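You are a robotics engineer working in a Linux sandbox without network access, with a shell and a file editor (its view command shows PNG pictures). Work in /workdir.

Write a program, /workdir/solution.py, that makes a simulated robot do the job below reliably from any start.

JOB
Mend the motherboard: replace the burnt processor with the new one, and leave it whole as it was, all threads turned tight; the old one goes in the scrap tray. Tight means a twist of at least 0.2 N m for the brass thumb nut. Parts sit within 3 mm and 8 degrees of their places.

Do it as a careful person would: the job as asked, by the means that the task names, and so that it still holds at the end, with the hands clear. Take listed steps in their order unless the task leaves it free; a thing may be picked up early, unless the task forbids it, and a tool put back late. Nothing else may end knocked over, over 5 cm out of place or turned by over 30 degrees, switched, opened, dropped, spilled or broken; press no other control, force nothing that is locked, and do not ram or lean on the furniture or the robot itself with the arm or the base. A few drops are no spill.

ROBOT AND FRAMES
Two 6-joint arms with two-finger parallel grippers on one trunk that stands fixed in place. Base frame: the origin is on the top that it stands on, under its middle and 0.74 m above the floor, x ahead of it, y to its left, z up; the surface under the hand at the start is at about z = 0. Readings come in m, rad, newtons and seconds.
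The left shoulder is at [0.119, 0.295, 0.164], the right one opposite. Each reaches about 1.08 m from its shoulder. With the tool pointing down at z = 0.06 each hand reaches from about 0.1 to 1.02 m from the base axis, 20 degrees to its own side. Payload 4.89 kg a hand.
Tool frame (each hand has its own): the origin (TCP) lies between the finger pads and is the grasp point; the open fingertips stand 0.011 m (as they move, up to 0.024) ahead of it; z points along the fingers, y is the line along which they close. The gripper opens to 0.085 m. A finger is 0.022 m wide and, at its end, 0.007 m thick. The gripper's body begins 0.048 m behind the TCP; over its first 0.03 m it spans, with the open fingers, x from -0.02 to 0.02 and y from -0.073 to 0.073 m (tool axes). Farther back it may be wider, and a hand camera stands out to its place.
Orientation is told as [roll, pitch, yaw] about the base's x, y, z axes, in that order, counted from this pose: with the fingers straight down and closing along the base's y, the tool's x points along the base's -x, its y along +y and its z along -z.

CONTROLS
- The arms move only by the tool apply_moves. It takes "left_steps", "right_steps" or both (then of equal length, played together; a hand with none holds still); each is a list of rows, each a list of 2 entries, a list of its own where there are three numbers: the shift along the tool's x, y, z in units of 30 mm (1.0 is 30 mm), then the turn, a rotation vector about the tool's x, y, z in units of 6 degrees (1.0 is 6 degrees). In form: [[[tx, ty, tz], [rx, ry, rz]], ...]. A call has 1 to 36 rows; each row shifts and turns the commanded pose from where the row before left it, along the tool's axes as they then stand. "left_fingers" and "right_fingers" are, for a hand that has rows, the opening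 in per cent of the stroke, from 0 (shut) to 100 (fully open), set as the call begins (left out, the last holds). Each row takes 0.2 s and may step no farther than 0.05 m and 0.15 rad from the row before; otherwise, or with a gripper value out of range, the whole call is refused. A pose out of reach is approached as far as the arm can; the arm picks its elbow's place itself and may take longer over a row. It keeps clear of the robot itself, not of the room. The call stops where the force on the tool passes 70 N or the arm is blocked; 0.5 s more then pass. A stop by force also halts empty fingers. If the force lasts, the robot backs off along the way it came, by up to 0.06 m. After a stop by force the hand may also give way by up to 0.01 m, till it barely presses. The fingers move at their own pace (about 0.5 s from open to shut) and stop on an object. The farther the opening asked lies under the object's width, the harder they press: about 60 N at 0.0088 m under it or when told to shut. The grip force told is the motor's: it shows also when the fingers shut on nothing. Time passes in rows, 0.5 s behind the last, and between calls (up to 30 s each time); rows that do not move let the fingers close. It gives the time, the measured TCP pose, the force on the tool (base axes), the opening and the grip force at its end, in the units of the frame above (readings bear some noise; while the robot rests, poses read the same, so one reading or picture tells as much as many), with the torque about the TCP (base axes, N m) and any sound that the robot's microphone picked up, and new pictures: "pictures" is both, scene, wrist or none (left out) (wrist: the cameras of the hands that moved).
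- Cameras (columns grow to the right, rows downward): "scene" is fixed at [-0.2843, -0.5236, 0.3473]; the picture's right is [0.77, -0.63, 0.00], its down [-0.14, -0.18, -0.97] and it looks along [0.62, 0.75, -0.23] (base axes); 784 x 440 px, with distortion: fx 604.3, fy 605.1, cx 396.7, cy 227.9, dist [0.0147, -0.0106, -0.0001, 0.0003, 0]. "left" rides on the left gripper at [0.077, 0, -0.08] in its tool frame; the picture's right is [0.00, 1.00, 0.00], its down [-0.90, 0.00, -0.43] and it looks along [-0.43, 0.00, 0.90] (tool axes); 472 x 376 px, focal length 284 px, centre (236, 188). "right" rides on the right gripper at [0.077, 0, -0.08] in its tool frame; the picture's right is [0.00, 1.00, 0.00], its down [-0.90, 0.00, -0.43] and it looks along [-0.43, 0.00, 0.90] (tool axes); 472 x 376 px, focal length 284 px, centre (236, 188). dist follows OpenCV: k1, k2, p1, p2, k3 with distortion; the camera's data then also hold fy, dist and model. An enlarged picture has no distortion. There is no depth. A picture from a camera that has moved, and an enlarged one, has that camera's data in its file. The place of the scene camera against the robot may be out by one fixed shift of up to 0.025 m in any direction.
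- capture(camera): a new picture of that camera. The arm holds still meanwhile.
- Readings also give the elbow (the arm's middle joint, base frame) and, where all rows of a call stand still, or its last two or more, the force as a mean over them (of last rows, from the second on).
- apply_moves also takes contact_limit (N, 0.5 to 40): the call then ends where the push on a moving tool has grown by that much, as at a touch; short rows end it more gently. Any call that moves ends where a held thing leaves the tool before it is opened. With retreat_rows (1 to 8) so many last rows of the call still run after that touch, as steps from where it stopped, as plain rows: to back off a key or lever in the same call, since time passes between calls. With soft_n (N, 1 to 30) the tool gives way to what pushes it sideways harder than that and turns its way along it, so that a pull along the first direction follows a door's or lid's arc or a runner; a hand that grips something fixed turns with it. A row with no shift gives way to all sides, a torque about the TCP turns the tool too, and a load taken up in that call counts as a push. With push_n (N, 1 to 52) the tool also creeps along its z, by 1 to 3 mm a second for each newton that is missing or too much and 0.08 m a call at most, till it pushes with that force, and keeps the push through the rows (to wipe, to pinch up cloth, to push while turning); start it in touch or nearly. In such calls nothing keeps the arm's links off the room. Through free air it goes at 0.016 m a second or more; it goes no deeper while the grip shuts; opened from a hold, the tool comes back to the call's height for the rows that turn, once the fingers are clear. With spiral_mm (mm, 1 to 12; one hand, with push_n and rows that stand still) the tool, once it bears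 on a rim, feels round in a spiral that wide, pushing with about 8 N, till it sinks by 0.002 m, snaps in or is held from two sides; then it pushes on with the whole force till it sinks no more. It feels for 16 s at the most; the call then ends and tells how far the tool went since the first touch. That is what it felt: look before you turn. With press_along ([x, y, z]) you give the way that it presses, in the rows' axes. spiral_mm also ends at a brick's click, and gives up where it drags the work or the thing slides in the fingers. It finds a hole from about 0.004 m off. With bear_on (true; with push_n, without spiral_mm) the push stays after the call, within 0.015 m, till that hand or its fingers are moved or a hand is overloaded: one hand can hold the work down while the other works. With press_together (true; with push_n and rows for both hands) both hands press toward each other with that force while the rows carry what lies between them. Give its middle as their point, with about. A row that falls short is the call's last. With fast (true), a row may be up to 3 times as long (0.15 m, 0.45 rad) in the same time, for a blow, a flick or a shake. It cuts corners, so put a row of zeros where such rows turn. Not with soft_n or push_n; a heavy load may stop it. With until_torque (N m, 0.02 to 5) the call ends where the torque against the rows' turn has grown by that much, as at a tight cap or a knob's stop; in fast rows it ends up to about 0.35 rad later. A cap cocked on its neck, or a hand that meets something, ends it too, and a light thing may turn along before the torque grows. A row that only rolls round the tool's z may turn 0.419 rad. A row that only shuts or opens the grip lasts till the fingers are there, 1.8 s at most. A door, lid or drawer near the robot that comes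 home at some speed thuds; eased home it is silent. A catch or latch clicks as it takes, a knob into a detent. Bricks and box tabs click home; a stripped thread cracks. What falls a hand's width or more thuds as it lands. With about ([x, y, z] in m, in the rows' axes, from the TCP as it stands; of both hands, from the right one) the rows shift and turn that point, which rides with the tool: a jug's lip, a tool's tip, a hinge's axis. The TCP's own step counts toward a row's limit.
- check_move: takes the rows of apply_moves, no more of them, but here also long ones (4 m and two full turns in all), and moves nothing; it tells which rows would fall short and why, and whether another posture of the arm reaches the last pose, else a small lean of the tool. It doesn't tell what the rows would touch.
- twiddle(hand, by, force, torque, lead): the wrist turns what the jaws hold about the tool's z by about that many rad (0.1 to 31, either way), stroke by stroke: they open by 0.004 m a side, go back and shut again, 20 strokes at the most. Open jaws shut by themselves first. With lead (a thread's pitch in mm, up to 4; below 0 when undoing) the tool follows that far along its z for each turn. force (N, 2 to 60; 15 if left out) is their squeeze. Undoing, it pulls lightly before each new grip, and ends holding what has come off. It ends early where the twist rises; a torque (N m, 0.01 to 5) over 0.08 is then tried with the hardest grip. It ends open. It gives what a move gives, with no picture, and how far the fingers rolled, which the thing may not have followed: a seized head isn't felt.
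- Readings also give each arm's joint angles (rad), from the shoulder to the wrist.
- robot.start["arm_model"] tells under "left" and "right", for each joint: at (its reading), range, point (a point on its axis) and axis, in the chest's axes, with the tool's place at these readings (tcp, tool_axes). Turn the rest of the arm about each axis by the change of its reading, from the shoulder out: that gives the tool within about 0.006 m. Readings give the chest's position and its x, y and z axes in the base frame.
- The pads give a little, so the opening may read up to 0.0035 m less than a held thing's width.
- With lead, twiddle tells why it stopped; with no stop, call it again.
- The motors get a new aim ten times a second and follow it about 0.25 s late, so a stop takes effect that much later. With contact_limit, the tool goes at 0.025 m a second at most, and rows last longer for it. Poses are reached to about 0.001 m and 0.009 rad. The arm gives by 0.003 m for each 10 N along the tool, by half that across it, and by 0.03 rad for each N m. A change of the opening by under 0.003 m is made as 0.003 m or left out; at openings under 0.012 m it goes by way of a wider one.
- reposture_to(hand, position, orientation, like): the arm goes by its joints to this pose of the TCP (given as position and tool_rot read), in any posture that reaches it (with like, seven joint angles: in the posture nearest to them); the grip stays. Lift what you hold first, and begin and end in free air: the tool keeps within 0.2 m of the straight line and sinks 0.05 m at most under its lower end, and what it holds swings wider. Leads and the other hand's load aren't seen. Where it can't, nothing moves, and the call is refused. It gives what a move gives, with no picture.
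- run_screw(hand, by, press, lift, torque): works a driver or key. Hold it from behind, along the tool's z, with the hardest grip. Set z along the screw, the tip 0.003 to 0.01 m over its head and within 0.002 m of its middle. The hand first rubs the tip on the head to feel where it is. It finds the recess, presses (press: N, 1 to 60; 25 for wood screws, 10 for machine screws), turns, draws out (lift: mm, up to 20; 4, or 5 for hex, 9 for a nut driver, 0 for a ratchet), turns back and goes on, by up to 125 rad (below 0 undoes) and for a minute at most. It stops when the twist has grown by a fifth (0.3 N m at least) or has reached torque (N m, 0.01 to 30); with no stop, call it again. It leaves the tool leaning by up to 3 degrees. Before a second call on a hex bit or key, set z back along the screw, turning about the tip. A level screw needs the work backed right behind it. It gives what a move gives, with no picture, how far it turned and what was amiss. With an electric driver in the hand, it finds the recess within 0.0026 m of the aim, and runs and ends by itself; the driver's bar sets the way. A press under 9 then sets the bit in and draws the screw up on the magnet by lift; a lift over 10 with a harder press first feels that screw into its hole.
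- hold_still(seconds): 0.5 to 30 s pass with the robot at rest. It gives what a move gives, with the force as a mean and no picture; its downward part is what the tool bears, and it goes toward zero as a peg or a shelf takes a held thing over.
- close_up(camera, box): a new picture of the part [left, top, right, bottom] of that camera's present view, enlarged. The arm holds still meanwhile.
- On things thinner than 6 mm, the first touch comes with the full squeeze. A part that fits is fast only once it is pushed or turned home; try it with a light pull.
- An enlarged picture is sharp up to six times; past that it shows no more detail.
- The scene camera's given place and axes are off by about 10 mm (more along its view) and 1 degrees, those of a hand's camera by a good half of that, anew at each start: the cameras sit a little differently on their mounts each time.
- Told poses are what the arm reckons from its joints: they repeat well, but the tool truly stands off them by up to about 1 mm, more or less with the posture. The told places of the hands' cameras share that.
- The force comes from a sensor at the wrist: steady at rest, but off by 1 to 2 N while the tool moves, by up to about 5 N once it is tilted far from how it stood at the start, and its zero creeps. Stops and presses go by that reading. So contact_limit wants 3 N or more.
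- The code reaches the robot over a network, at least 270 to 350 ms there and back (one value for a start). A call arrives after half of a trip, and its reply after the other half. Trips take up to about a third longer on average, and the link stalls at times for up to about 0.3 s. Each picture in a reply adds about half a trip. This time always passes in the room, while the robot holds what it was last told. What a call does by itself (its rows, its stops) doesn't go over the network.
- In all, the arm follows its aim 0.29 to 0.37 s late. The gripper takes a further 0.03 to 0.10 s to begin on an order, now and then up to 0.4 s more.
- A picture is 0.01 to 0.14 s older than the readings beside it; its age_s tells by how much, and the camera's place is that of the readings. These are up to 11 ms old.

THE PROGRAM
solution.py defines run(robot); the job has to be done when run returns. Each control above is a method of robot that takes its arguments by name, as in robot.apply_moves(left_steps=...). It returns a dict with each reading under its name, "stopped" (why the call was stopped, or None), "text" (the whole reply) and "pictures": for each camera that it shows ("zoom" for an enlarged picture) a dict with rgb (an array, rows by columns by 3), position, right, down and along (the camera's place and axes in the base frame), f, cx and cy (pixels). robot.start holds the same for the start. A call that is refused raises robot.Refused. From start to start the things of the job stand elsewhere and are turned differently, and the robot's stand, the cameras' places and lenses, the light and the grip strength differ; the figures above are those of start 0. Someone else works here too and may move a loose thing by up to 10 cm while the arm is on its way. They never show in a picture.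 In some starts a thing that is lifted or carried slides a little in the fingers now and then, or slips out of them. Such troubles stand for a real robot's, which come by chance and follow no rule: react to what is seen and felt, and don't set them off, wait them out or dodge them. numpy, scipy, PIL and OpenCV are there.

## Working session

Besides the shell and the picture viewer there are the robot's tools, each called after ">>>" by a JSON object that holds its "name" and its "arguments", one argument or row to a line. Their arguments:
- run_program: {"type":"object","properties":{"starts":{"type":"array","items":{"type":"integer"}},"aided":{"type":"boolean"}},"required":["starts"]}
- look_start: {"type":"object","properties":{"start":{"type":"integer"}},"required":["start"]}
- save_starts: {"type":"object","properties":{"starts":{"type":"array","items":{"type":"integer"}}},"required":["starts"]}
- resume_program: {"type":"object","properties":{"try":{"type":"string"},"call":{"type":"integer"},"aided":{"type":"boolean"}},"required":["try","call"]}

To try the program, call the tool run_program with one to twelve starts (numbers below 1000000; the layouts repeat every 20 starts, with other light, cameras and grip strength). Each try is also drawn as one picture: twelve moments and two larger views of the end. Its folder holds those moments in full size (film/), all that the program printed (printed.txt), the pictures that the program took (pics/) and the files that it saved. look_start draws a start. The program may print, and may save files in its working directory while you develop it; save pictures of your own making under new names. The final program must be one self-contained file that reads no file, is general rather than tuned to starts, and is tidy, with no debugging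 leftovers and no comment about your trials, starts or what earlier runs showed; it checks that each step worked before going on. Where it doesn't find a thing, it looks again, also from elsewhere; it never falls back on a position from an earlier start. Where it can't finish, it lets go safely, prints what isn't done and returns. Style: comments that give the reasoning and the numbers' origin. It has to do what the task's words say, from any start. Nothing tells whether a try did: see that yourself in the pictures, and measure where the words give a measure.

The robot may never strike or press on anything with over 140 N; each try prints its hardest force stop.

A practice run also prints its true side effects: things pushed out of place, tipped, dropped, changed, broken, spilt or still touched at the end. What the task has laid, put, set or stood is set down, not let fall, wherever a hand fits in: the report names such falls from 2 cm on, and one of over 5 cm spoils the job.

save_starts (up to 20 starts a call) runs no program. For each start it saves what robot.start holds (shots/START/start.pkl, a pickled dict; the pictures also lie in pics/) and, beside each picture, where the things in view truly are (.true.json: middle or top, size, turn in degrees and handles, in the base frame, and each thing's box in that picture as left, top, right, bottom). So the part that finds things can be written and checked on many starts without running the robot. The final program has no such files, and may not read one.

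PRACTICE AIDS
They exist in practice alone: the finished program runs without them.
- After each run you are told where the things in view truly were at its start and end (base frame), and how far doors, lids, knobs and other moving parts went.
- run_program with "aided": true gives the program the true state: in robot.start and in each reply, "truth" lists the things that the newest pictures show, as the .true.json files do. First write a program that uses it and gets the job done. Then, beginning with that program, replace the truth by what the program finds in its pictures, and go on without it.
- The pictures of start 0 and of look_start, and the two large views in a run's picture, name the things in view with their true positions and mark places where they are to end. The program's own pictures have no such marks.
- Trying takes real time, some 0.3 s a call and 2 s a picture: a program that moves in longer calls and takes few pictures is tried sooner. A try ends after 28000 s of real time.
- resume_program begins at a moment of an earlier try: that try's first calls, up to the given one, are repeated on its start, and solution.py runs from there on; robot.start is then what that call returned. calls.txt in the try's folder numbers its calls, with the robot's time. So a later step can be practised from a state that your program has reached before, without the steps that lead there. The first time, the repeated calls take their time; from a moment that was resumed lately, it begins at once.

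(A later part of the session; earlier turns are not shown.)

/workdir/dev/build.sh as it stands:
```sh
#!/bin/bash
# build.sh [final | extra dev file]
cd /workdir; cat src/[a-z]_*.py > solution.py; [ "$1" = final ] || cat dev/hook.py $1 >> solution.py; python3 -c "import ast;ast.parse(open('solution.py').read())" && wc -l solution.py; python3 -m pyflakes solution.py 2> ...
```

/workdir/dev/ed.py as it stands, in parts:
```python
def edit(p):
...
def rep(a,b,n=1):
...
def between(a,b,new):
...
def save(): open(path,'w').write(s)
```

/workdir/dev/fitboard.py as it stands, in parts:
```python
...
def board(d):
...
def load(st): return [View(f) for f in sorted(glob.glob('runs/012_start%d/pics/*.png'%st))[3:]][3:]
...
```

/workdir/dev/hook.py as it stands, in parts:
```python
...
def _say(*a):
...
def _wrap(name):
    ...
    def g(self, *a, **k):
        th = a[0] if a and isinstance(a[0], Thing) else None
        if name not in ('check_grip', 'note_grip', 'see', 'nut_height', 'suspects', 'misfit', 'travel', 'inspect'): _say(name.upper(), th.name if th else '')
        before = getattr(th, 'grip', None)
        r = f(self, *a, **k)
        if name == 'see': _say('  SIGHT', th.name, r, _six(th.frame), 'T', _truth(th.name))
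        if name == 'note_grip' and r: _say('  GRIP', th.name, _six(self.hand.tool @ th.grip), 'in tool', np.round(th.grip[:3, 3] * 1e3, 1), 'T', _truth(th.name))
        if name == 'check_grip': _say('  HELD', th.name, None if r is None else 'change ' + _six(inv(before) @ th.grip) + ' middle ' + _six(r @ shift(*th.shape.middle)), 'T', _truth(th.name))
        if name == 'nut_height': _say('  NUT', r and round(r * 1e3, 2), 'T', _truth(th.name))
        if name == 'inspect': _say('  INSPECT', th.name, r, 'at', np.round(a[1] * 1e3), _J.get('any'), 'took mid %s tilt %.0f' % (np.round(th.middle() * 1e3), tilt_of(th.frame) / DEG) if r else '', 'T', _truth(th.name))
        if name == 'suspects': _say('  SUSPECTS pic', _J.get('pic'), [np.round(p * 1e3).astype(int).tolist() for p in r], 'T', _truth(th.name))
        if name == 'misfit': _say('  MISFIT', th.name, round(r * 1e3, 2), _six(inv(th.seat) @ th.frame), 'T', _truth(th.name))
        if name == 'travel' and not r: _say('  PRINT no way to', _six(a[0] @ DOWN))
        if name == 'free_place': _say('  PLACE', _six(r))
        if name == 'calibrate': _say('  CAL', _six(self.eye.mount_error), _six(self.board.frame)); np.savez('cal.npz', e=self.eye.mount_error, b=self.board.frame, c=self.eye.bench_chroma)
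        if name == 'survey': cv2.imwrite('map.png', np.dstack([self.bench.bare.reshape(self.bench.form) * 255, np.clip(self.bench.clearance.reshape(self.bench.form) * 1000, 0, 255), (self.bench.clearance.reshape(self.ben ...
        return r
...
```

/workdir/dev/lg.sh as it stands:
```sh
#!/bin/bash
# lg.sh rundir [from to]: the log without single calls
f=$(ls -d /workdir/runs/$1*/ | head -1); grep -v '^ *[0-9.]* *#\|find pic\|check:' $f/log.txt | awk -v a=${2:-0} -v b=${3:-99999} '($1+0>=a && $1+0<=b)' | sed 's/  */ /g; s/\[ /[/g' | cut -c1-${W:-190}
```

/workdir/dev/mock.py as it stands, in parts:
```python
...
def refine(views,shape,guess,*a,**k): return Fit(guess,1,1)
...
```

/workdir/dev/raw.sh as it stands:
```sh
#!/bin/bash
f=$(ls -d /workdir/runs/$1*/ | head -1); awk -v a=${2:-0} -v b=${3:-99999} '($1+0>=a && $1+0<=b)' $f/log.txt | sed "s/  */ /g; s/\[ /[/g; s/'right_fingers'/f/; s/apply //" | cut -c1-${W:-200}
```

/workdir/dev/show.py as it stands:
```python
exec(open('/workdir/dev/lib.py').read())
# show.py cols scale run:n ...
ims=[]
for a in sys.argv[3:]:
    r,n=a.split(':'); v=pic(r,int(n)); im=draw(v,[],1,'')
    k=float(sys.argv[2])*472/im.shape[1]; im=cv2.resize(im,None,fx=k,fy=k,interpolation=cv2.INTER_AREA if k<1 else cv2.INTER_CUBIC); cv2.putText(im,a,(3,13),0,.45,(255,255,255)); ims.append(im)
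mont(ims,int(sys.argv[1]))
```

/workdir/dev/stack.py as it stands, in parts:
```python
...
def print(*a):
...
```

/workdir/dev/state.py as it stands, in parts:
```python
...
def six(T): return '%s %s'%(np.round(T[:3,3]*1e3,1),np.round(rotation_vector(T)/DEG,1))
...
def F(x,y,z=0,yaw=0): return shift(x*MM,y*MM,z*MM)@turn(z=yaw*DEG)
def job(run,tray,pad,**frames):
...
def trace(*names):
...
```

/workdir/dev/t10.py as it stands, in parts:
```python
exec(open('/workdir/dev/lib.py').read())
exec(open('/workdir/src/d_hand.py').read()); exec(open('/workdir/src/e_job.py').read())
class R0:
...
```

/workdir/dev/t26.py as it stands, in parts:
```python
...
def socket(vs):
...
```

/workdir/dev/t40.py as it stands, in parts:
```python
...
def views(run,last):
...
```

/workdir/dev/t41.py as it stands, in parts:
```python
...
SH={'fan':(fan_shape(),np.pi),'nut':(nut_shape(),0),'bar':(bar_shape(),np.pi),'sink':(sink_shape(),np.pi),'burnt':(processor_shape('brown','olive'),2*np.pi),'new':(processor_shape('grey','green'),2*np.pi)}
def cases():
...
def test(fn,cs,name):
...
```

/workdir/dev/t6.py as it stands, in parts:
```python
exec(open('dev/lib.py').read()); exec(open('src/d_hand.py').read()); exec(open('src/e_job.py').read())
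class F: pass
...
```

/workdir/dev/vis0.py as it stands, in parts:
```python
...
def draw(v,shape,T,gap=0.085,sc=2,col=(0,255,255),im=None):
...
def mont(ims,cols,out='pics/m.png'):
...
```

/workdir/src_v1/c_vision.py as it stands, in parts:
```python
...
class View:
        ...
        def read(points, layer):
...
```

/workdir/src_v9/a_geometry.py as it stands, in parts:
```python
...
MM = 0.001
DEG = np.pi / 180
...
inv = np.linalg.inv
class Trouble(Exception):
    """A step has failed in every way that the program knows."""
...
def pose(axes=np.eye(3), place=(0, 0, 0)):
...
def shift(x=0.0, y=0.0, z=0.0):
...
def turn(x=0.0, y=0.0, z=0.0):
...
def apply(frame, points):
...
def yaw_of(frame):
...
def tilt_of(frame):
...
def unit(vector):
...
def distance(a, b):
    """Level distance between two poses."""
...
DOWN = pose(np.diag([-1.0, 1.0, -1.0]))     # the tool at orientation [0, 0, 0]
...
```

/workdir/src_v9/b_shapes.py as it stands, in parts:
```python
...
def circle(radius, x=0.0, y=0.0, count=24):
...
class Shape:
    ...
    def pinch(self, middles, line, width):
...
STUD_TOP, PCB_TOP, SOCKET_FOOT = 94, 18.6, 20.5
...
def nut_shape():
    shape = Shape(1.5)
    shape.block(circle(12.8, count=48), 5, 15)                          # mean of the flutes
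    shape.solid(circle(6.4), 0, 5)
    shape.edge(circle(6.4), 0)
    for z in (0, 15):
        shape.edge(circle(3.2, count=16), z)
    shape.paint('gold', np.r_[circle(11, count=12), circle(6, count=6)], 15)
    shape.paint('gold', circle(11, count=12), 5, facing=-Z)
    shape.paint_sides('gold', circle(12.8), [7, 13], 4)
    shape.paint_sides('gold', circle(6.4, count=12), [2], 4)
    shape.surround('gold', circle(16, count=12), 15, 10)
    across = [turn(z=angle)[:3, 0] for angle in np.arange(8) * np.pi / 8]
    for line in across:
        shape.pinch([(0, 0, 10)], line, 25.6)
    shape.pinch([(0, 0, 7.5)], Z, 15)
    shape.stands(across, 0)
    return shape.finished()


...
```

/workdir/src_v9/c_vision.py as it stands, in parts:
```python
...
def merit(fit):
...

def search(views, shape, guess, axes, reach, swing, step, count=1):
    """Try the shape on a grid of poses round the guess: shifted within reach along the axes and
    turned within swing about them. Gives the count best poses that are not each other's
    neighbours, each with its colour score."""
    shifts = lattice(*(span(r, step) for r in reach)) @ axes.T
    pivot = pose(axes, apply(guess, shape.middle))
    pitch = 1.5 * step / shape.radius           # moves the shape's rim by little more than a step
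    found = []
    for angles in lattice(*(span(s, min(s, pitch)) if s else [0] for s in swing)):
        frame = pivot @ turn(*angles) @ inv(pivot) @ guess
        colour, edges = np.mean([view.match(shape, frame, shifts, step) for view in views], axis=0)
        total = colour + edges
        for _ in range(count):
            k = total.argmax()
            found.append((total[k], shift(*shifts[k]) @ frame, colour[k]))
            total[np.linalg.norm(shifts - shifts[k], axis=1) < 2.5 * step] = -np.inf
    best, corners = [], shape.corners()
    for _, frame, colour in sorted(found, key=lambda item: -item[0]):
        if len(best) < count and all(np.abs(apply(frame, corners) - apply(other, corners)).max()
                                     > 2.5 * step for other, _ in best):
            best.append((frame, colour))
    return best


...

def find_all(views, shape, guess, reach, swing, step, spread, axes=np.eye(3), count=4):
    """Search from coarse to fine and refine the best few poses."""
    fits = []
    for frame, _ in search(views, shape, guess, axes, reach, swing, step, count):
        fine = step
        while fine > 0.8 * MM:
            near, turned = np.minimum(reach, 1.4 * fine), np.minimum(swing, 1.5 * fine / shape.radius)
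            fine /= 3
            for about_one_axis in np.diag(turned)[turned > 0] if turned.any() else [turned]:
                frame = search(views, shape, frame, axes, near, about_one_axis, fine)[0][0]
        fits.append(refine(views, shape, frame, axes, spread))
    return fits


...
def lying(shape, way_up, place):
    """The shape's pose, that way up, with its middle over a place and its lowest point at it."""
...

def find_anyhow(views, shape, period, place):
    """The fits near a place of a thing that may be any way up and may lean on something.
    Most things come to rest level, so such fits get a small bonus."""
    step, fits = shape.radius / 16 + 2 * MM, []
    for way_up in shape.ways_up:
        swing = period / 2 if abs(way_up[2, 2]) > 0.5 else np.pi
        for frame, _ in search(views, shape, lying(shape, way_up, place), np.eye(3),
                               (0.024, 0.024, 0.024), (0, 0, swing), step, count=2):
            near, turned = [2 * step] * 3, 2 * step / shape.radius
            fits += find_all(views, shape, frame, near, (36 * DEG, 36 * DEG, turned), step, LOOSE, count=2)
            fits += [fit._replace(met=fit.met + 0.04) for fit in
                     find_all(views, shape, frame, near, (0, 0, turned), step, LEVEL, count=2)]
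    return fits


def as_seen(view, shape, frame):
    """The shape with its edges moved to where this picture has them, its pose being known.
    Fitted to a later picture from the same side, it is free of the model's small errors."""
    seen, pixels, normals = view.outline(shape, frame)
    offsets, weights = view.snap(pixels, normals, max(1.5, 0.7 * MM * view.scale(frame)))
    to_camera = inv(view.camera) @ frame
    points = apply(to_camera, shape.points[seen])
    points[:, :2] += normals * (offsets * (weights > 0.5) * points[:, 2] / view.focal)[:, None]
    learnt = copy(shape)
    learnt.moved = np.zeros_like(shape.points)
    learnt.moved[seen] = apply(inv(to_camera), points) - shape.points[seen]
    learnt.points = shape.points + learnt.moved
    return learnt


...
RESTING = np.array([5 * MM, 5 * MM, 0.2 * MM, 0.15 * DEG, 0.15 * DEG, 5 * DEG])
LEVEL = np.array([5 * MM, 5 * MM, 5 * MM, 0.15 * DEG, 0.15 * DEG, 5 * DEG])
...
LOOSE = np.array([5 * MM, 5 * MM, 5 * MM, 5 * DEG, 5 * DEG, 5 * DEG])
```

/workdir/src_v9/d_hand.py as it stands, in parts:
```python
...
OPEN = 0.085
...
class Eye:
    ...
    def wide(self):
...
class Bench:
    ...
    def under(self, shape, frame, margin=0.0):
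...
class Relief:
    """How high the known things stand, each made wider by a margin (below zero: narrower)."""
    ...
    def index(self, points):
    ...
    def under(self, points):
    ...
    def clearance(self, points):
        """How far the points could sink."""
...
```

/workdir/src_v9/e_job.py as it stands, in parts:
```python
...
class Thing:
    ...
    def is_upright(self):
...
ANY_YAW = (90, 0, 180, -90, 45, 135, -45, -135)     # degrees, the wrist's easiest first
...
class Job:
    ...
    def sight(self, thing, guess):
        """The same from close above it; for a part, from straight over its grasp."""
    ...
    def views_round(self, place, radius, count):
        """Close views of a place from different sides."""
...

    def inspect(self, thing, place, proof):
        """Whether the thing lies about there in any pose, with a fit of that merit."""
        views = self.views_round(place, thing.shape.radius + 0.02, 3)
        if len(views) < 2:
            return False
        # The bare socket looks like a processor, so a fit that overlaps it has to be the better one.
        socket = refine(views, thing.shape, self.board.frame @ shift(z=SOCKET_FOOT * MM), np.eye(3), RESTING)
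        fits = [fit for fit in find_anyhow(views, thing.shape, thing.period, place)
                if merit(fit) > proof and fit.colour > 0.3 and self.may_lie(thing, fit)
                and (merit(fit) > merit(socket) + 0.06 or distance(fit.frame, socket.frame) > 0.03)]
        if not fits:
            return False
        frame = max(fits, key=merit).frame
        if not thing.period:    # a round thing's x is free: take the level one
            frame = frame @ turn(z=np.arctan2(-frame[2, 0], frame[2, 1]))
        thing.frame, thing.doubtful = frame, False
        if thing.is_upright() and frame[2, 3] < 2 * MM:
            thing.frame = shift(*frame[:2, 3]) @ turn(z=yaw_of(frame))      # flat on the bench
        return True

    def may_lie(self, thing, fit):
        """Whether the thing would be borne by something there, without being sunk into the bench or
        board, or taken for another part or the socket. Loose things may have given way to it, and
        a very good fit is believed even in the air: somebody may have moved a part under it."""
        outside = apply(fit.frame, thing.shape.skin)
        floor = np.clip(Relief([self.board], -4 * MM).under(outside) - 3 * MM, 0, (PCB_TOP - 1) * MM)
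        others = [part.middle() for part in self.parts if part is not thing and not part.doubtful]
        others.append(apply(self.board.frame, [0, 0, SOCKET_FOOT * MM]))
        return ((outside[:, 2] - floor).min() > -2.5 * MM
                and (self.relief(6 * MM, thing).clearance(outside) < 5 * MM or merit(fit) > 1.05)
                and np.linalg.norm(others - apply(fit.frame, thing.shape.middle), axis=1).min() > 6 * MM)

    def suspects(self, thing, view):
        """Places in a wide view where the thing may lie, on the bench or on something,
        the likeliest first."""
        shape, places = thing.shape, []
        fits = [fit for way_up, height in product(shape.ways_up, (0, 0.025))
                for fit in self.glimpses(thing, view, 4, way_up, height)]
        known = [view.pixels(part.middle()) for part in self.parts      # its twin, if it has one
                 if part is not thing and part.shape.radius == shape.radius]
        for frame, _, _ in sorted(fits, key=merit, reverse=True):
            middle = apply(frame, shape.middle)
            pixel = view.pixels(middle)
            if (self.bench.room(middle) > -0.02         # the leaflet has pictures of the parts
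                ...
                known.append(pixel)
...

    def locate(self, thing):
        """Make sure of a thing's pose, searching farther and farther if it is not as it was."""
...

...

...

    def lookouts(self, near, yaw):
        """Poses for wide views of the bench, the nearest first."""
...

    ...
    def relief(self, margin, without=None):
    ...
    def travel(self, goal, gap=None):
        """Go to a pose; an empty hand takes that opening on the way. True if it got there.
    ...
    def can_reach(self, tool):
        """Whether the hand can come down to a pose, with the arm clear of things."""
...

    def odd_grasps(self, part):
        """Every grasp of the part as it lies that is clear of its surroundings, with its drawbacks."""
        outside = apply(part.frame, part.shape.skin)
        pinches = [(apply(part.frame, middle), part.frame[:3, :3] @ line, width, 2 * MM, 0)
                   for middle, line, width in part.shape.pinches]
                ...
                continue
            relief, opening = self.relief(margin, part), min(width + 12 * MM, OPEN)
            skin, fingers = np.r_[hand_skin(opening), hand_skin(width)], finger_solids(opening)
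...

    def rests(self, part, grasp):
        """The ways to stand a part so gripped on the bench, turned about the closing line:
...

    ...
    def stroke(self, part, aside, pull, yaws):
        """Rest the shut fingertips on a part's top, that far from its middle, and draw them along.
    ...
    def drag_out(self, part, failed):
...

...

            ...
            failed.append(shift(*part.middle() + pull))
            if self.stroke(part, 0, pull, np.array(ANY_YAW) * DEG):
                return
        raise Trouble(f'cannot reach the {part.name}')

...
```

```bash
cd /workdir; cat > /tmp/e.py <<'EOF'
exec(open('/workdir/dev/ed.py').read())
edit('src/c_vision.py')
rep('''def search(views, shape, guess, axes, reach, swing, step, count=1):''','''def search(views, shape, guess, axes, reach, swing, step, count=1, tint=1.0):''')
rep('''    turned within swing about them. Gives the count best poses that are not each other's
    neighbours, each with its colour score."""''','''    turned within swing about them. Gives the count best poses that are not each other's
    neighbours. tint is how much the colours count beside the edges."""''')
rep('''        total = colour + edges
''','''        total = tint * colour + edges
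''')
rep('''shift(*shifts[k]) @ frame, colour[k]))''','''shift(*shifts[k]) @ frame))''')
rep('''    for _, frame, colour in sorted(found''','''    for _, frame in sorted(found''')
rep('''for other, _ in best):
            best.append((frame, colour))''','''for other in best):
            best.append(frame)''')
rep('''axes=np.eye(3), count=4):''','''axes=np.eye(3), count=4, tint=1.0):''')
rep('''    for frame, _ in search(views, shape, guess, axes, reach, swing, step, count):''','''    for frame in search(views, shape, guess, axes, reach, swing, step, count, tint):''')
rep('''about_one_axis, fine)[0][0]''','''about_one_axis, fine, 1, tint)[0]''')
between('def find_anyhow','def as_seen','''def find_anyhow(views, shape, period, place):
    """The fits near a place of a thing that may be any way up and may lean on something.
    Most things come to rest level, so such fits get a small bonus."""
    def near(frame, tilt, spread):
        """A face that catches the lamp loses its colour, so here the edges count for more."""
        return find_all(views, shape, frame, [2 * step] * 3, (tilt, tilt, 2 * step / shape.radius), step,
                        spread, count=2, tint=0.3)

    step, reach, fits = shape.radius / 16 + 2 * MM, 0.024, []
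    place = np.r_[place[:2], max(place[2], reach - 2 * MM)]     # nothing lies under the bench's top
    for way_up in shape.ways_up:
        swing = period / 2 if abs(way_up[2, 2]) > 0.5 else np.pi
        for frame in search(views, shape, lying(shape, way_up, place), np.eye(3), [reach] * 3,
                            (0, 0, swing), step, count=2):
            fits += near(frame, 36 * DEG, LOOSE)
            fits += [fit._replace(met=fit.met + 0.04) for fit in near(frame, 0, LEVEL)]
    # A thing that leans far lies between the ways up, so the best fit is tried tipped to all sides.
    best = max(fits, key=merit).frame
    pivot = shift(*apply(best, shape.middle))
    for tip in circle(22 * DEG, count=6):
        fits += find_all(views, shape, pivot @ turn(*tip) @ inv(pivot) @ best, [4 * MM] * 3, (0, 0, 0),
                         2 * MM, LOOSE, count=1, tint=0.3)
    return fits


''')
save()
edit('src/e_job.py')
rep('''                if merit(fit) > proof and fit.colour > 0.3 and self.may_lie(thing, fit)
                and (merit(fit) > merit(socket) + 0.06 or distance(fit.frame, socket.frame) > 0.03)]
''','''                if merit(fit) > proof and self.may_lie(thing, fit)
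                and (merit(fit) > merit(socket) + 0.06 or distance(fit.frame, socket.frame) > 0.03)]
        if thing in (self.old, self.new):       # nothing but their colours tells the two apart
            fits = [fit for fit in fits if fit.colour > 0.3]
''')
between('''        """Whether the thing would be borne by''','''    def suspects''','''        """Whether the thing would be borne by something there, without being sunk into the bench or
        board, or taken for another part, the socket or (being red) the tray's wall. Loose things may
        have given way to it, and a very good fit is believed even in the air: somebody may have
        moved a part under it."""
        outside, middle = (apply(fit.frame, points) for points in (thing.shape.skin, thing.shape.middle))
        floor = np.clip(Relief([self.board], -4 * MM).under(outside) - 3 * MM, 0, (PCB_TOP - 1) * MM)
        others = [part.middle() for part in self.parts if part is not thing and not part.doubtful]
        others.append(apply(self.board.frame, [0, 0, SOCKET_FOOT * MM]))
        return ((outside[:, 2] - floor).min() > -2.5 * MM
                and (self.relief(6 * MM, thing).clearance(outside) < 5 * MM or merit(fit) > 1.05)
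                and np.linalg.norm(others - middle, axis=1).min() > 6 * MM
                and not (thing is self.bar and middle[2] < Relief([self.tray], 2 * MM).under(middle)))

''')
save()
EOF
python3 /tmp/e.py; grep -n 'search(' src/*.py | grep -v def
cat > /tmp/r.py <<'EOF'
exec(open('/workdir/dev/t42.py').read())
k=int(sys.argv[1]); bad={('401',173),('403',153),('406',234),('420',304),('403',1591),('406',210),('411',266),('418',321)}
cs=[c for c in cs if (c[0][9:],c[1]) not in bad and not (c[2]=='nut' and c[4][2]>.07)]
test(find_anyhow,cs[k::2],'new')
EOF
(python3 /tmp/r.py 0 > /tmp/r0.txt 2>&1 &  python3 /tmp/r.py 1 > /tmp/r1.txt 2>&1; wait); cat /tmp/r0.txt /tmp/r1.txt
```

```text
src/c_vision.py:225:    for frame in search(views, shape, guess, axes, reach, swing, step, count, tint):
src/c_vision.py:231:                frame = search(views, shape, frame, axes, near, about_one_axis, fine, 1, tint)[0]
src/c_vision.py:258:        for frame in search(views, shape, lying(shape, way_up, place), np.eye(3), [reach] * 3,
Still running in the background as job /tmp/bash_jobs.1000/7bec35f1320f (pid 13447).
```

```bash
cd /workdir; cat > dev/t43.py <<'EOF'
exec(open('/workdir/dev/state.py').read())
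trace('drag_out','stroke','reach_for','free_place')
j=job('049_start427',F(250,-320,0,90),F(8,-202,0,-35),fan=F(367,-271,0,0),nut1=F(480,-261),old=F(250,-320,4,90)); j.new.frame=j.new.seat
n=j.nuts[0]
if len(sys.argv)>1:
    for a in np.arange(8)*np.pi/8: n.shape.pinch([(0,0,2.5)],turn(z=a)[:3,0],12.8)
for s in (1,-1):
    n.frame=shift(.199,-.0445,.0286)@turn(y=s*169*DEG)@shift(*-n.shape.middle); n.frame=n.frame@turn(z=np.arctan2(-n.frame[2,0],n.frame[2,1]))
    t=time.process_time(); G=list(j.odd_grasps(n)); print(s,len(G),time.process_time()-t)
    for g,c in sorted(G,key=lambda x:x[1])[:4]: print('  ',six(g.tool@DOWN),g.width,round(c,2),[(r,round(l/DEG)) for r,l,_ in j.rests(n,g)])
EOF
python3 dev/t43.py; python3 dev/t43.py b
```

```text
1 0 0.295945778
-1 0 0.29783097400000014
1 0 0.6089286270000001
-1 4 0.601372381
   [209.  -44.5  57.9] [  0.   0. 180.] 0.0128 0.27 [(np.float64(2.0), 11)]
   [209.  -44.5  57.9] [-0.  0. -0.] 0.0128 0.27 [(np.float64(2.0), -11)]
   [213.  -44.5  55.9] [ 15.7   0.  179.3] 0.0128 0.3 [(np.float64(2.0), 1)]
   [213.  -44.5  55.9] [-0. 10. -0.] 0.0128 0.3 [(np.float64(2.0), -1)]
```

```bash
cd /workdir; cat /tmp/r0.txt /tmp/r1.txt; ps aux | grep r.py | head -3
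```

```text
   start420 469 nut [244. -67.  15.] 44 WRONG m 0.64 col 0.50 e 5.7 dt 44
   start432 289 nut [ 160. -100.    8.] 0 ok m 0.91 col 0.55 e 0.3 dt 0
   start436 704 nut [ 345. -402.   10.] 38 WRONG m 1.31 col 0.90 e 27.1 dt 38
   start403 1349 nut [41. 42.  8.] 180 ok m 0.70 col 0.39 e 2.4 dt 0
   start403 1478 nut [41. 42.  8.] 180 ok m 0.69 col 0.40 e 1.8 dt 0
   start420 380 nut [244. -67.  15.] 44 ok m 0.86 col 0.14 e 0.5 dt 0
   start420 485 nut [244. -67.  15.] 44 ok m 0.91 col 0.15 e 0.7 dt 0
   start424 70 fan [ 271. -198.   29.] 24 ok m 0.97 col 0.15 e 0.6 dt 0
   start424 562 nut [ 250. -100.    8.] 0 WRONG m 1.30 col 0.77 e 28.9 dt 0
   start432 361 nut [ 160. -100.    8.] 0 ok m 0.91 col 0.53 e 0.2 dt 0
   start436 518 sink [203. 118.  46.] 154 WRONG m 0.96 col 0.74 e 6.5 dt 23
new 104 of 112 984s
agent    13749  0.0  0.0   4320  2672 ?        S    01:01   0:00 grep r.py
```

```bash
cd /workdir; sleep 20; tail -1 /tmp/r0.txt; cat > /tmp/e.py <<'EOF'
exec(open('/workdir/dev/ed.py').read())
edit('src/b_shapes.py')
rep('''        shape.pinch([(0, 0, 10)], line, 25.6)
''','''        shape.pinch([(0, 0, 10)], line, 25.6)
        shape.pinch([(0, 0, 2.5)], line, 12.8)                          # upside down in a tight spot
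''')
save()
EOF
python3 /tmp/e.py; for x in 427:588 439:544 421:252 420:379; do grep " #${x#*:} " runs/049_start${x%:*}/log.txt | cut -c1-100; done
cat > dev/cases.txt <<'EOF'
[('049_start427',588,1,{'nut0':(199,-45,20,0)},'first thumb nut'),
('049_start439',544,1,{'nut0':(326,-378,0,0)},'clamp bar'),
('049_start421',252,1,{'nut0':(271,-141,0,0),'bar':(150,-122,0,0)},'clamp bar'),
('049_start420',379,1,{},'second thumb nut')]
EOF
dev/build.sh dev/auto.py
```

```text
   start436 704 nut [ 345. -402.   10.] 38 WRONG m 1.31 col 0.90 e 27.1 dt 38
1015.3    #588 apply 35 {'right_fingers': 100.0} [196.4 -45.8 167.1] [  -0.2    0.2 -179.8] F [0.4, 
 970.2    #544 apply 35 {'right_fingers': 100.0} [181.4  60.4 162.4] [ -0.2   0.  179.9] F [-1.1, -1
 490.3    #252 apply 35 {'right_fingers': 100.0} [ 150.  -121.8  110.2] [  0.   -0.3 179.7] F [-0.4,
 753.0    #379 apply 35 {'right_fingers': 100.0} [244.8 -72.4 109.9] [ -0.3  -0.1 179.9] F [-0.1, -0
2242 solution.py
```

>>> {"name": "resume_program", "arguments": {
  "try": "049_start427",
  "call": 588,
  "aided": true
}}

```text
start 427: the program ran to its end; ended at 1057 s after 18 calls; force stops 0; side effects: none; picture: runs/050_start427/film.png
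truly, at the start (base frame, m): heat sink middle [0.165, -0.05, 0.044], turned -90.0 degrees; clamp bar middle [0.165, -0.05, 0.06], turned -90.0 degrees; brass thumb nut middle [0.165, 0.0, 0.073], turned -90.0 degrees; brass thumb nut middle [0.165, -0.1, 0.073], turned -90.0 degrees; cooling fan middle [0.165, -0.05, 0.083], turned -90.0 degrees; cooler leaflet middle [0.405, 0.067, 0.133], turned -82.0 degrees; scrap tray middle [0.25, -0.32, 0.013], turned -90.0 degrees
truly, at the end (base frame, m): heat sink middle [0.165, -0.05, 0.045], turned -90.0 degrees; clamp bar middle [0.165, -0.049, 0.061], turned -90.0 degrees; brass thumb nut middle [0.199, -0.045, 0.028], turned 138.0 degrees; cooling fan middle [0.367, -0.271, 0.015], turned -89.0 degrees; burnt processor middle [0.25, -0.319, 0.007], turned -180.0 degrees; scrap tray inside top [0.25, -0.32, 0.004], turned -90.0 degrees; cooler leaflet middle [0.405, 0.067, 0.133], turned -82.0 degrees; pink pad middle [0.008, -0.202, 0.008], turned -125.0 degrees; scrap tray middle [0.25, -0.32, 0.013], turned -90.0 degrees
0 Looking for the first thumb nut.
1044 cannot reach the first thumb nut
```

>>> {"name": "resume_program", "arguments": {
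  "try": "049_start439",
  "call": 544,
  "aided": true
}}

```text
start 439: the program ran to its end; ended at 1166 s after 99 calls; force stops 0; side effects: none; picture: runs/051_start439/film.png
truly, at the start (base frame, m): new processor middle [0.046, -0.147, 0.019], turned -115.0 degrees; heat sink middle [0.165, 0.05, 0.044], turned -90.0 degrees; clamp bar middle [0.165, 0.05, 0.06], turned -90.0 degrees; brass thumb nut middle [0.165, 0.1, 0.073], turned -90.0 degrees; brass thumb nut middle [0.165, 0.0, 0.073], turned -90.0 degrees; cooling fan middle [0.165, 0.05, 0.083], turned -90.0 degrees; scrap tray inside top [0.25, -0.22, 0.004], turned -90.0 degrees; cooler leaflet middle [0.499, 0.067, 0.133], turned -77.0 degrees; scrap tray middle [0.25, -0.22, 0.013], turned -90.0 degrees
truly, at the end (base frame, m): heat sink middle [0.165, 0.05, 0.045], turned -90.0 degrees; clamp bar middle [0.164, 0.05, 0.061], turned -90.0 degrees; brass thumb nut middle [0.326, -0.378, 0.013], turned 91.0 degrees; brass thumb nut middle [0.353, -0.382, 0.008], turned 109.0 degrees; cooling fan middle [0.379, -0.275, 0.015], turned -84.0 degrees; burnt processor middle [0.25, -0.22, 0.007], turned 1.0 degrees; scrap tray inside top [0.25, -0.22, 0.004], turned -90.0 degrees; pink pad middle [0.046, -0.147, 0.008], turned -115.0 degrees; cooler leaflet middle [0.499, 0.067, 0.133], turned -77.0 degrees; scrap tray middle [0.25, -0.22, 0.013], turned -90.0 degrees
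0 Looking for the clamp bar.
1034 Looking for the clamp bar.
1087 Looking for the clamp bar.
1161 steps done
```

>>> {"name": "resume_program", "arguments": {
  "try": "049_start420",
  "call": 379,
  "aided": true
}}

```text
start 420: the program ran to its end; ended at 1014 s after 125 calls; force stops 0; side effects: none; picture: runs/052_start420/film.png
truly, at the start (base frame, m): new processor middle [0.105, -0.071, 0.019], turned -55.0 degrees; heat sink middle [0.165, 0.15, 0.044], turned -90.0 degrees; clamp bar middle [0.165, 0.15, 0.06], turned -90.0 degrees; brass thumb nut middle [0.165, 0.2, 0.073], turned -90.0 degrees; brass thumb nut middle [0.165, 0.1, 0.073], turned -90.0 degrees; cooling fan middle [0.165, 0.15, 0.083], turned -90.0 degrees; scrap tray inside top [0.25, -0.12, 0.004], turned -90.0 degrees; cooler leaflet middle [0.414, 0.262, 0.133], turned -86.0 degrees
truly, at the end (base frame, m): new processor middle [0.105, -0.071, 0.019], turned -55.0 degrees; heat sink middle [0.165, 0.15, 0.044], turned -90.0 degrees; clamp bar middle [0.165, 0.15, 0.06], turned -90.0 degrees; brass thumb nut middle [0.244, -0.067, 0.015], turned -2.0 degrees; brass thumb nut middle [0.22, -0.011, 0.008], turned 61.0 degrees; cooling fan middle [0.37, -0.08, 0.015], turned -90.0 degrees; scrap tray inside top [0.25, -0.117, 0.004], turned -90.0 degrees; cooler leaflet middle [0.414, 0.262, 0.133], turned -86.0 degrees
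0 Looking for the second thumb nut.
1009 cannot find the second thumb nut
```

```bash
cd /workdir; tail -3 /tmp/r0.txt; W=190 dev/lg.sh 050 | grep -v 'Looking\|LOCATE\|FREE' | tail -6; grep -c check runs/050*/log.txt; W=190 dev/lg.sh 052 | grep 'INSPECT\|RESUME'
cat > dev/t44.py <<'EOF'
exec(open('/workdir/dev/t41.py').read())
exec(open('/workdir/dev/state.py').read())
j=job('049_start427',F(250,-320,0,90),F(8,-202,0,-35),fan=F(367,-271,0,0),nut1=F(480,-261),old=F(250,-320,4,90)); j.new.frame=j.new.seat
n=j.nuts[0]; N=int(re.findall(r'INSPECT.*pic (\d+)',open(glob.glob('/workdir/runs/050*/log.txt')[0]).read())[-1])
vs=views('050',N); f=max(find_anyhow(vs,n.shape,0,np.array([.199,-.045,.02])),key=merit); print(six(f.frame@shift(*n.shape.middle)),f.frame[:3,2],f.met)
mont([draw(v,[(n.shape,f.frame)],360/v.size[0]) for v in vs],3)
n.frame=f.frame@turn(z=np.arctan2(-f.frame[2,0],f.frame[2,1])); np.save('/tmp/nf.npy',n.frame)
G=list(j.odd_grasps(n)); print(len(G))
EOF
python3 dev/t44.py
```

```text
   start432 289 nut [ 160. -100.    8.] 0 ok m 0.91 col 0.55 e 0.3 dt 0
   start436 704 nut [ 345. -402.   10.] 38 WRONG m 1.31 col 0.90 e 27.1 dt 38
new 109 of 112 1014s
1044.2 INSPECT first thumb nut True at [203. -43. 0.] pic 16 best mid [198.9 -44.5 28.5] tilt 169 col 0.75 met 0.69 t 8 took mid [199. -45. 29.] tilt 169 T [480 -261 8] y61.0 t0 [199 -45 28]
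1044.2 SET_RIGHT first thumb nut
1044.2 TAKE_STOCK first thumb nut
1044.2 DRAG_OUT first thumb nut
1044.2 PRINT cannot reach the first thumb nut
1044.2 WITHDRAW 
0
 0.0 RESUME 049_start420 379 the second thumb nut taken off second thumb nut {'fan': array([370., -80., -0., 0.]), 'nut0': array([220., -10., 0., -0.]), 'tray': array([250., -121., 0., 90.])
 782.3 INSPECT second thumb nut False at [245. -72. -0.] pic 16 best mid [244.2 -71.2 11.7] tilt 0 col 0.55 met 0.36 t 7 T [244 -67 15] y-2.0 t44 [220 -11 8] y61.0 t0
 828.7 INSPECT second thumb nut False at [135. 178. -0.] pic 43 best mid [144.6 160.4 48.1] tilt 74 col -0.11 met 0.68 t 8 T [244 -67 15] y-2.0 t44 [220 -11 8] y61.0 t0
 900.7 INSPECT second thumb nut False at [262. -87. 0.] pic 75 best mid [243.8 -66.8 14.5] tilt 44 col 0.19 met 0.77 t 7 T [244 -67 15] y-2.0 t44 [220 -11 8] y61.0 t0
 939.8 INSPECT second thumb nut False at [243. -64. 30.] pic 91 best mid [244.9 -72.1 14.2] tilt 110 col 0.60 met 0.32 t 7 T [244 -67 15] y-2.0 t44 [220 -11 8] y61.0 t0
[198.9 -44.5  28.5] [-176.3   20.6  -16.1] [ 0.183  0.01  -0.983] 0.692073533214203
0
```

```bash
cd /workdir; cat > dev/t45.py <<'EOF'
exec(open('/workdir/dev/state.py').read())
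import textwrap
j=job('049_start427',F(250,-320,0,90),F(8,-202,0,-35),fan=F(367,-271,0,0),nut1=F(480,-261),old=F(250,-320,4,90)); j.new.frame=j.new.seat
n=j.nuts[0]; n.frame=np.load('/tmp/nf.npy')
s=open('/workdir/src/e_job.py').read(); s=textwrap.dedent(s[s.index('    def odd_grasps'):s.index('    def rests')])
for m,o in ((2,6),(0,12),(0,6)):
    exec(s.replace('width, 2 * MM, 0)','width, %d * MM, 0)'%m).replace('width + 12 * MM','width + %d * MM'%o))
    G=list(odd_grasps(j,n)); print(m,o,len(G))
    for g,c in sorted(G,key=lambda x:x[1])[:3]: print('  ',six(g.tool@DOWN),g.width,round(c,2),[(r,round(l/DEG)) for r,l,_ in j.rests(n,g)])
EOF
python3 dev/t45.py
```

```text
2 6 0
0 12 0
0 6 0
```

```bash
cd /workdir; cat > /tmp/e.py <<'EOF'
exec(open('/workdir/dev/ed.py').read())
edit('src/e_job.py')
between('    def inspect(','    def may_lie','''    def inspect(self, thing, place):
        """The believable fits of a thing about there, in any pose. In plain view, true ones come to
        a merit of 1.0 to 1.4 and false ones to 0.75."""
        views = self.views_round(place, thing.shape.radius + 0.02, 3)
        if len(views) < 2:
            return []
        # The bare socket looks like a processor, so a fit that overlaps it has to be the better one.
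        socket = refine(views, thing.shape, self.board.frame @ shift(z=SOCKET_FOOT * MM), np.eye(3), RESTING)
        fits = [fit for fit in find_anyhow(views, thing.shape, thing.period, place)
                if merit(fit) > 0.8 and self.may_lie(thing, fit)
                and (merit(fit) > merit(socket) + 0.06 or distance(fit.frame, socket.frame) > 0.03)]
        # Nothing but their colours tells the two processors apart.
        return [fit for fit in fits if fit.colour > 0.3 or thing not in (self.old, self.new)]

''')
between('    def locate(','    def lookouts','''    def places_to_search(self, thing, near):
        """Look over the bench, twice, and give the places where a thing may lie. Suspects within
        near of its last place come before that place, the others after it."""
        def rank(place):
            return 1 if place is last else 2 * (np.linalg.norm((place - last)[:2]) > near)

        last = np.r_[thing.middle()[:2], np.clip(thing.frame[2, 3], 0, 0.03)]
        for yaw in (90, 0):
            tried = []
            for lookout in self.lookouts(last, yaw * DEG):
                there = self.hand.can_reach(lookout) and self.travel(lookout, OPEN)
                places = self.suspects(thing, self.eye.wide()) if there else []
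                for place in sorted(places + [last], key=rank):
                    if all(np.linalg.norm((place - other)[:2]) > 0.018 for other in tried):
                        tried.append(place)
                        yield place

    def locate(self, thing):
        """Make sure of a thing's pose, searching farther and farther if it is not as it was."""
        if not thing.doubtful and thing.is_upright() and self.sight(thing, thing.frame):
            return
        print(f'Looking for the {thing.name}.')
        near = 0.04 if thing.doubtful else np.inf       # what fell lies near; what was moved, anywhere
        thing.doubtful, fits = True, []
        for place in self.places_to_search(thing, near):
            fits += self.inspect(thing, place)
            if any(merit(fit) > 0.95 for fit in fits):      # a poorer one counts only if no better is found
                break
        if not fits:
            raise Trouble(f'cannot find the {thing.name}')
        frame = max(fits, key=merit).frame
        if not thing.period:    # a round thing's x is free: take the level one
            frame = frame @ turn(z=np.arctan2(-frame[2, 0], frame[2, 1]))
        thing.frame, thing.doubtful = frame, False
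        if thing.is_upright() and frame[2, 3] < 2 * MM:
            thing.frame = shift(*frame[:2, 3]) @ turn(z=yaw_of(frame))      # flat on the bench

''')
rep('''            if self.stroke(part, 0, pull, np.array(ANY_YAW) * DEG):
                return
''','''            for aside in (0, 7 * MM * unit(pull)):      # beside a wall the fingers cannot get to its middle
                if self.stroke(part, aside, pull, np.array(ANY_YAW) * DEG):
                    return
''')
save()
edit('dev/hook.py')
rep('''_say('  INSPECT', th.name, r, 'at', np.round(a[1] * 1e3), _J.get('any'), 'took mid %s tilt %.0f' % (np.round(th.middle() * 1e3), tilt_of(th.frame) / DEG) if r else \'\'''','''_say('  INSPECT', th.name, bool(r), 'at', np.round(a[1] * 1e3), _J.get('any'), 'took mid %s tilt %.0f' % (np.round(apply(max(r, key=merit).frame, th.shape.middle) * 1e3), tilt_of(max(r, key=merit).frame) / DEG) if r else \'\'''')
save()
EOF
python3 /tmp/e.py;  awk 'length>110{print FILENAME": "FNR}' src/*.py; dev/build.sh;  python3 dev/mock.py 4 | tail -1; dev/build.sh dev/auto.py
```

```text
2204 solution.py
767 done 767.6000000000171
2248 solution.py
```

>>> {"name": "resume_program", "arguments": {
  "try": "049_start427",
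  "call": 588,
  "aided": true
}}

```text
start 427: the program ran to its end; ended at 1254 s after 106 calls; force stops 0; side effects: none; picture: runs/053_start427/film.png
truly, at the start (base frame, m): heat sink middle [0.165, -0.05, 0.044], turned -90.0 degrees; clamp bar middle [0.165, -0.05, 0.06], turned -90.0 degrees; brass thumb nut middle [0.165, 0.0, 0.073], turned -90.0 degrees; brass thumb nut middle [0.165, -0.1, 0.073], turned -90.0 degrees; cooling fan middle [0.165, -0.05, 0.083], turned -90.0 degrees; cooler leaflet middle [0.405, 0.067, 0.133], turned -82.0 degrees; scrap tray middle [0.25, -0.32, 0.013], turned -90.0 degrees
truly, at the end (base frame, m): heat sink middle [0.165, -0.05, 0.045], turned -90.0 degrees; clamp bar middle [0.165, -0.049, 0.061], turned -90.0 degrees; brass thumb nut middle [0.205, -0.047, 0.029], turned 145.0 degrees; cooling fan middle [0.367, -0.271, 0.015], turned -89.0 degrees; burnt processor middle [0.25, -0.319, 0.007], turned -180.0 degrees; scrap tray inside top [0.25, -0.32, 0.004], turned -90.0 degrees; cooler leaflet middle [0.405, 0.067, 0.133], turned -82.0 degrees; pink pad middle [0.008, -0.202, 0.008], turned -125.0 degrees; scrap tray middle [0.25, -0.32, 0.013], turned -90.0 degrees
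0 Looking for the first thumb nut.
1068 Looking for the first thumb nut.
1116 Looking for the first thumb nut.
1167 Looking for the first thumb nut.
1217 Looking for the first thumb nut.
1243 cannot reach the first thumb nut
```

>>> {"name": "resume_program", "arguments": {
  "try": "049_start420",
  "call": 379,
  "aided": true
}}

```text
start 420: the program ran to its end; ended at 1424 s after 324 calls; force stops 0; side effects: none; picture: runs/054_start420/film.png
truly, at the start (base frame, m): new processor middle [0.105, -0.071, 0.019], turned -55.0 degrees; heat sink middle [0.165, 0.15, 0.044], turned -90.0 degrees; clamp bar middle [0.165, 0.15, 0.06], turned -90.0 degrees; brass thumb nut middle [0.165, 0.2, 0.073], turned -90.0 degrees; brass thumb nut middle [0.165, 0.1, 0.073], turned -90.0 degrees; cooling fan middle [0.165, 0.15, 0.083], turned -90.0 degrees; scrap tray inside top [0.25, -0.12, 0.004], turned -90.0 degrees; cooler leaflet middle [0.414, 0.262, 0.133], turned -86.0 degrees
truly, at the end (base frame, m): new processor middle [0.105, -0.071, 0.019], turned -55.0 degrees; heat sink middle [0.165, 0.15, 0.044], turned -90.0 degrees; clamp bar middle [0.165, 0.15, 0.06], turned -90.0 degrees; brass thumb nut middle [0.3, -0.23, 0.008], turned 175.0 degrees; brass thumb nut middle [0.22, -0.011, 0.008], turned 61.0 degrees; cooling fan middle [0.37, -0.08, 0.015], turned -90.0 degrees; scrap tray inside top [0.25, -0.117, 0.004], turned -90.0 degrees; scrap tray middle [0.25, -0.117, 0.013], turned -90.0 degrees; pink pad middle [0.105, -0.071, 0.008], turned -55.0 degrees; cooler leaflet middle [0.414, 0.262, 0.133], turned -86.0 degrees
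0 Looking for the second thumb nut.
1015 Looking for the second thumb nut.
1355 Looking for the second thumb nut.
1420 steps done
```

```bash
cd /workdir; W=135 dev/raw.sh 053 | grep 'push_n\|contact_limit\|INSPECT\|DRAG' | sed 's/at \[[^]]*\] pic//; s/first thumb nut//; s/Mz.*gap/gap/' | head -24; python3 dev/show.py 3 0.7 $(W=150 dev/raw.sh 053 1217 1243 | grep close_up | sed 's/.*#\([0-9]*\).*/053:\1/')
```

```text
1044.0 INSPECT  True  16 best mid [199. -44.4 28.5] tilt 169 col 0.74 met 0.69 t 7 took mid [199. 
1044.0 DRAG_OUT 
1063.2 #20 24 {'contact_limit': 5} [206. -46. 60.4] [0.2 0.1 90. ] F [1.4, -2.2, 0.6] gap 0.0 46.8 >> stopped in row 20 (right 
1067.0 #21 14 {'push_n': 5} [220.5 -48.4 56.8] [-0.2 -0.2 90. ] F [-1.7, 0.0, 5.5] gap 0.0 46.9 
1092.2 INSPECT  True  38 best mid [204. -45.3 24.1] tilt 14 col 0.80 met 0.72 t 7 took mid [204. -
1092.2 DRAG_OUT 
1111.7 #42 25 {'contact_limit': 5} [204.3 -53.5 61.1] [-0.1 -20. 90.1] F [0.4, -2.1, 1.4] gap 0.0 42.5 >> stopped in row 20 (r
1115.5 #43 14 {'push_n': 5} [212.1 -42. 63.5] [-0.1 -19.9 90.2] F [-0.7, -5.7, 4.1] gap 0.0 41.6 
1142.2 INSPECT  True  60 best mid [206.1 -39.2 24.5] tilt 16 col 0.84 met 0.75 t 7 took mid [206. 
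1142.2 DRAG_OUT 
1160.8 #64 25 {'contact_limit': 5} [205.5 -39. 61.7] [0. 0.3 89.8] F [0.0, -1.9, 1.2] gap 0.0 46.8 >> stopped in row 19 (right 
1166.0 #65 21 {'push_n': 5} [212. -8.9 54.2] [0. 0.3 89.8] F [-0.2, -2.8, -0.4] gap 0.0 47.4 
1192.5 INSPECT  True  82 best mid [205.7 -39.4 24.6] tilt 15 col 0.82 met 0.73 t 7 took mid [206. 
1192.5 DRAG_OUT 
1211.4 #86 25 {'contact_limit': 5} [205.8 -39.1 61.6] [0.1 -0.2 90.2] F [0.6, -0.5, 2.0] gap 0.0 46.7 >> stopped in row 19 (rig
1216.5 #87 21 {'push_n': 5} [212. -69. 57.4] [0.1 -0.3 90.2] F [-0.7, -1.3, -0.6] gap 0.0 47.0 
1243.2 INSPECT  True  104 best mid [205.7 -46.8 24.3] tilt 15 col 0.84 met 0.72 t 6 took mid [206. 
1243.2 DRAG_OUT 
```

View /workdir/pics/m.png

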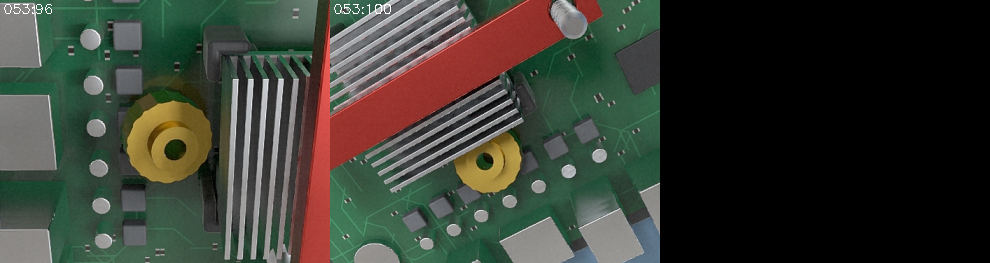

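```bash
cd /workdir; W=260 dev/lg.sh 053 | grep INSPECT | sed 's/.*took/took/'; sed -i "s/runs\/050/runs\/053/; s/views('050'/views('053'/; s/f=max(find_anyhow(vs,n.shape,0,np.array(\[.199,-.045,.02\])),key=merit)/f=max([f for f in find_anyhow(vs,n.shape,0,np.array([.205,-.045,.02])) if j.may_lie(n,f)],key=merit)/" dev/t44.py; python3 dev/t44.py; python3 dev/t45.py
```

```text
took mid [199. -44. 28.] tilt 169 T [480 -261 8] y61.0 t0 [199 -45 28] y138.0 t168
took mid [204. -45. 24.] tilt 14 T [480 -261 8] y61.0 t0 [203 -46 28] y137.0 t166
took mid [206. -39. 25.] tilt 16 T [480 -261 8] y61.0 t0 [205 -40 29] y140.0 t164
took mid [206. -39. 25.] tilt 15 T [480 -261 8] y61.0 t0 [204 -40 29] y144.0 t164
took mid [206. -47. 24.] tilt 15 T [480 -261 8] y61.0 t0 [205 -47 29] y145.0 t164
[205.7 -46.8  24.3] [  2.1 -14.9 -15.4] [-0.259 -0.001  0.966] 0.7225765710817622
0
2 6 0
0 12 4
   [209.8 -46.8  51.8] [  15.7    0.  -179.2] 0.0256 0.3 [(np.float64(0.0), -5)]
   [209.8 -46.8  51.8] [  0.  -10.    0.1] 0.0256 0.3 [(np.float64(0.0), 5)]
   [205.4 -46.8  52.3] [  31.2    0.  -177.1] 0.0256 0.39 [(np.float64(0.0), 5)]
0 6 4
   [209.8 -46.8  51.8] [  15.7    0.  -179.2] 0.0256 0.3 [(np.float64(0.0), -5)]
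   [209.8 -46.8  51.8] [  0.  -10.    0.1] 0.0256 0.3 [(np.float64(0.0), 5)]
   [205.4 -46.8  52.3] [  31.2    0.  -177.1] 0.0256 0.39 [(np.float64(0.0), 5)]
```

```bash
cd /workdir; cat > /tmp/r.py <<'EOF'
exec(open('/workdir/dev/t41.py').read())
cs=[c for c in cases() if c[2]=='nut' and c[4][2]<.06]; sh=SH['nut'][0]; k=int(sys.argv[1])
cs=[c for c in cs if (c[5]>150 if k else c[5]<30)]; out=[]
for c in cs[::max(1,len(cs)//22)]:
    fits=[f for f in find_anyhow(views(c[0],c[1]),sh,0,c[3]) if np.linalg.norm(apply(f.frame,sh.middle)-c[4])<.008]
    u,d=(max([merit(f) for f in fits if s*f.frame[2,2]>.7],default=0) for s in (1,-1)); out.append(round(u-d,2))
print('flipped' if k else 'upright',np.sort(out))
EOF
(python3 /tmp/r.py 0 > /tmp/r0.txt 2>&1 &  python3 /tmp/r.py 1 > /tmp/r1.txt 2>&1; wait); cat /tmp/r0.txt /tmp/r1.txt
```

```text
upright [0.19 0.22 0.25 0.26 0.26 0.26 0.26 0.26 0.27 0.27 0.27 0.27 0.27 0.27 0.27 0.27 0.27 0.28 0.28 0.28 0.28 0.28 0.28 0.29 0.29 0.29 0.29 0.29 0.29 0.3  0.3  0.84]
flipped [-0.03 -0.01  0.01  0.01  0.01  0.02  0.02  0.02  0.02  0.02  0.02  0.04  0.06  0.07]
```

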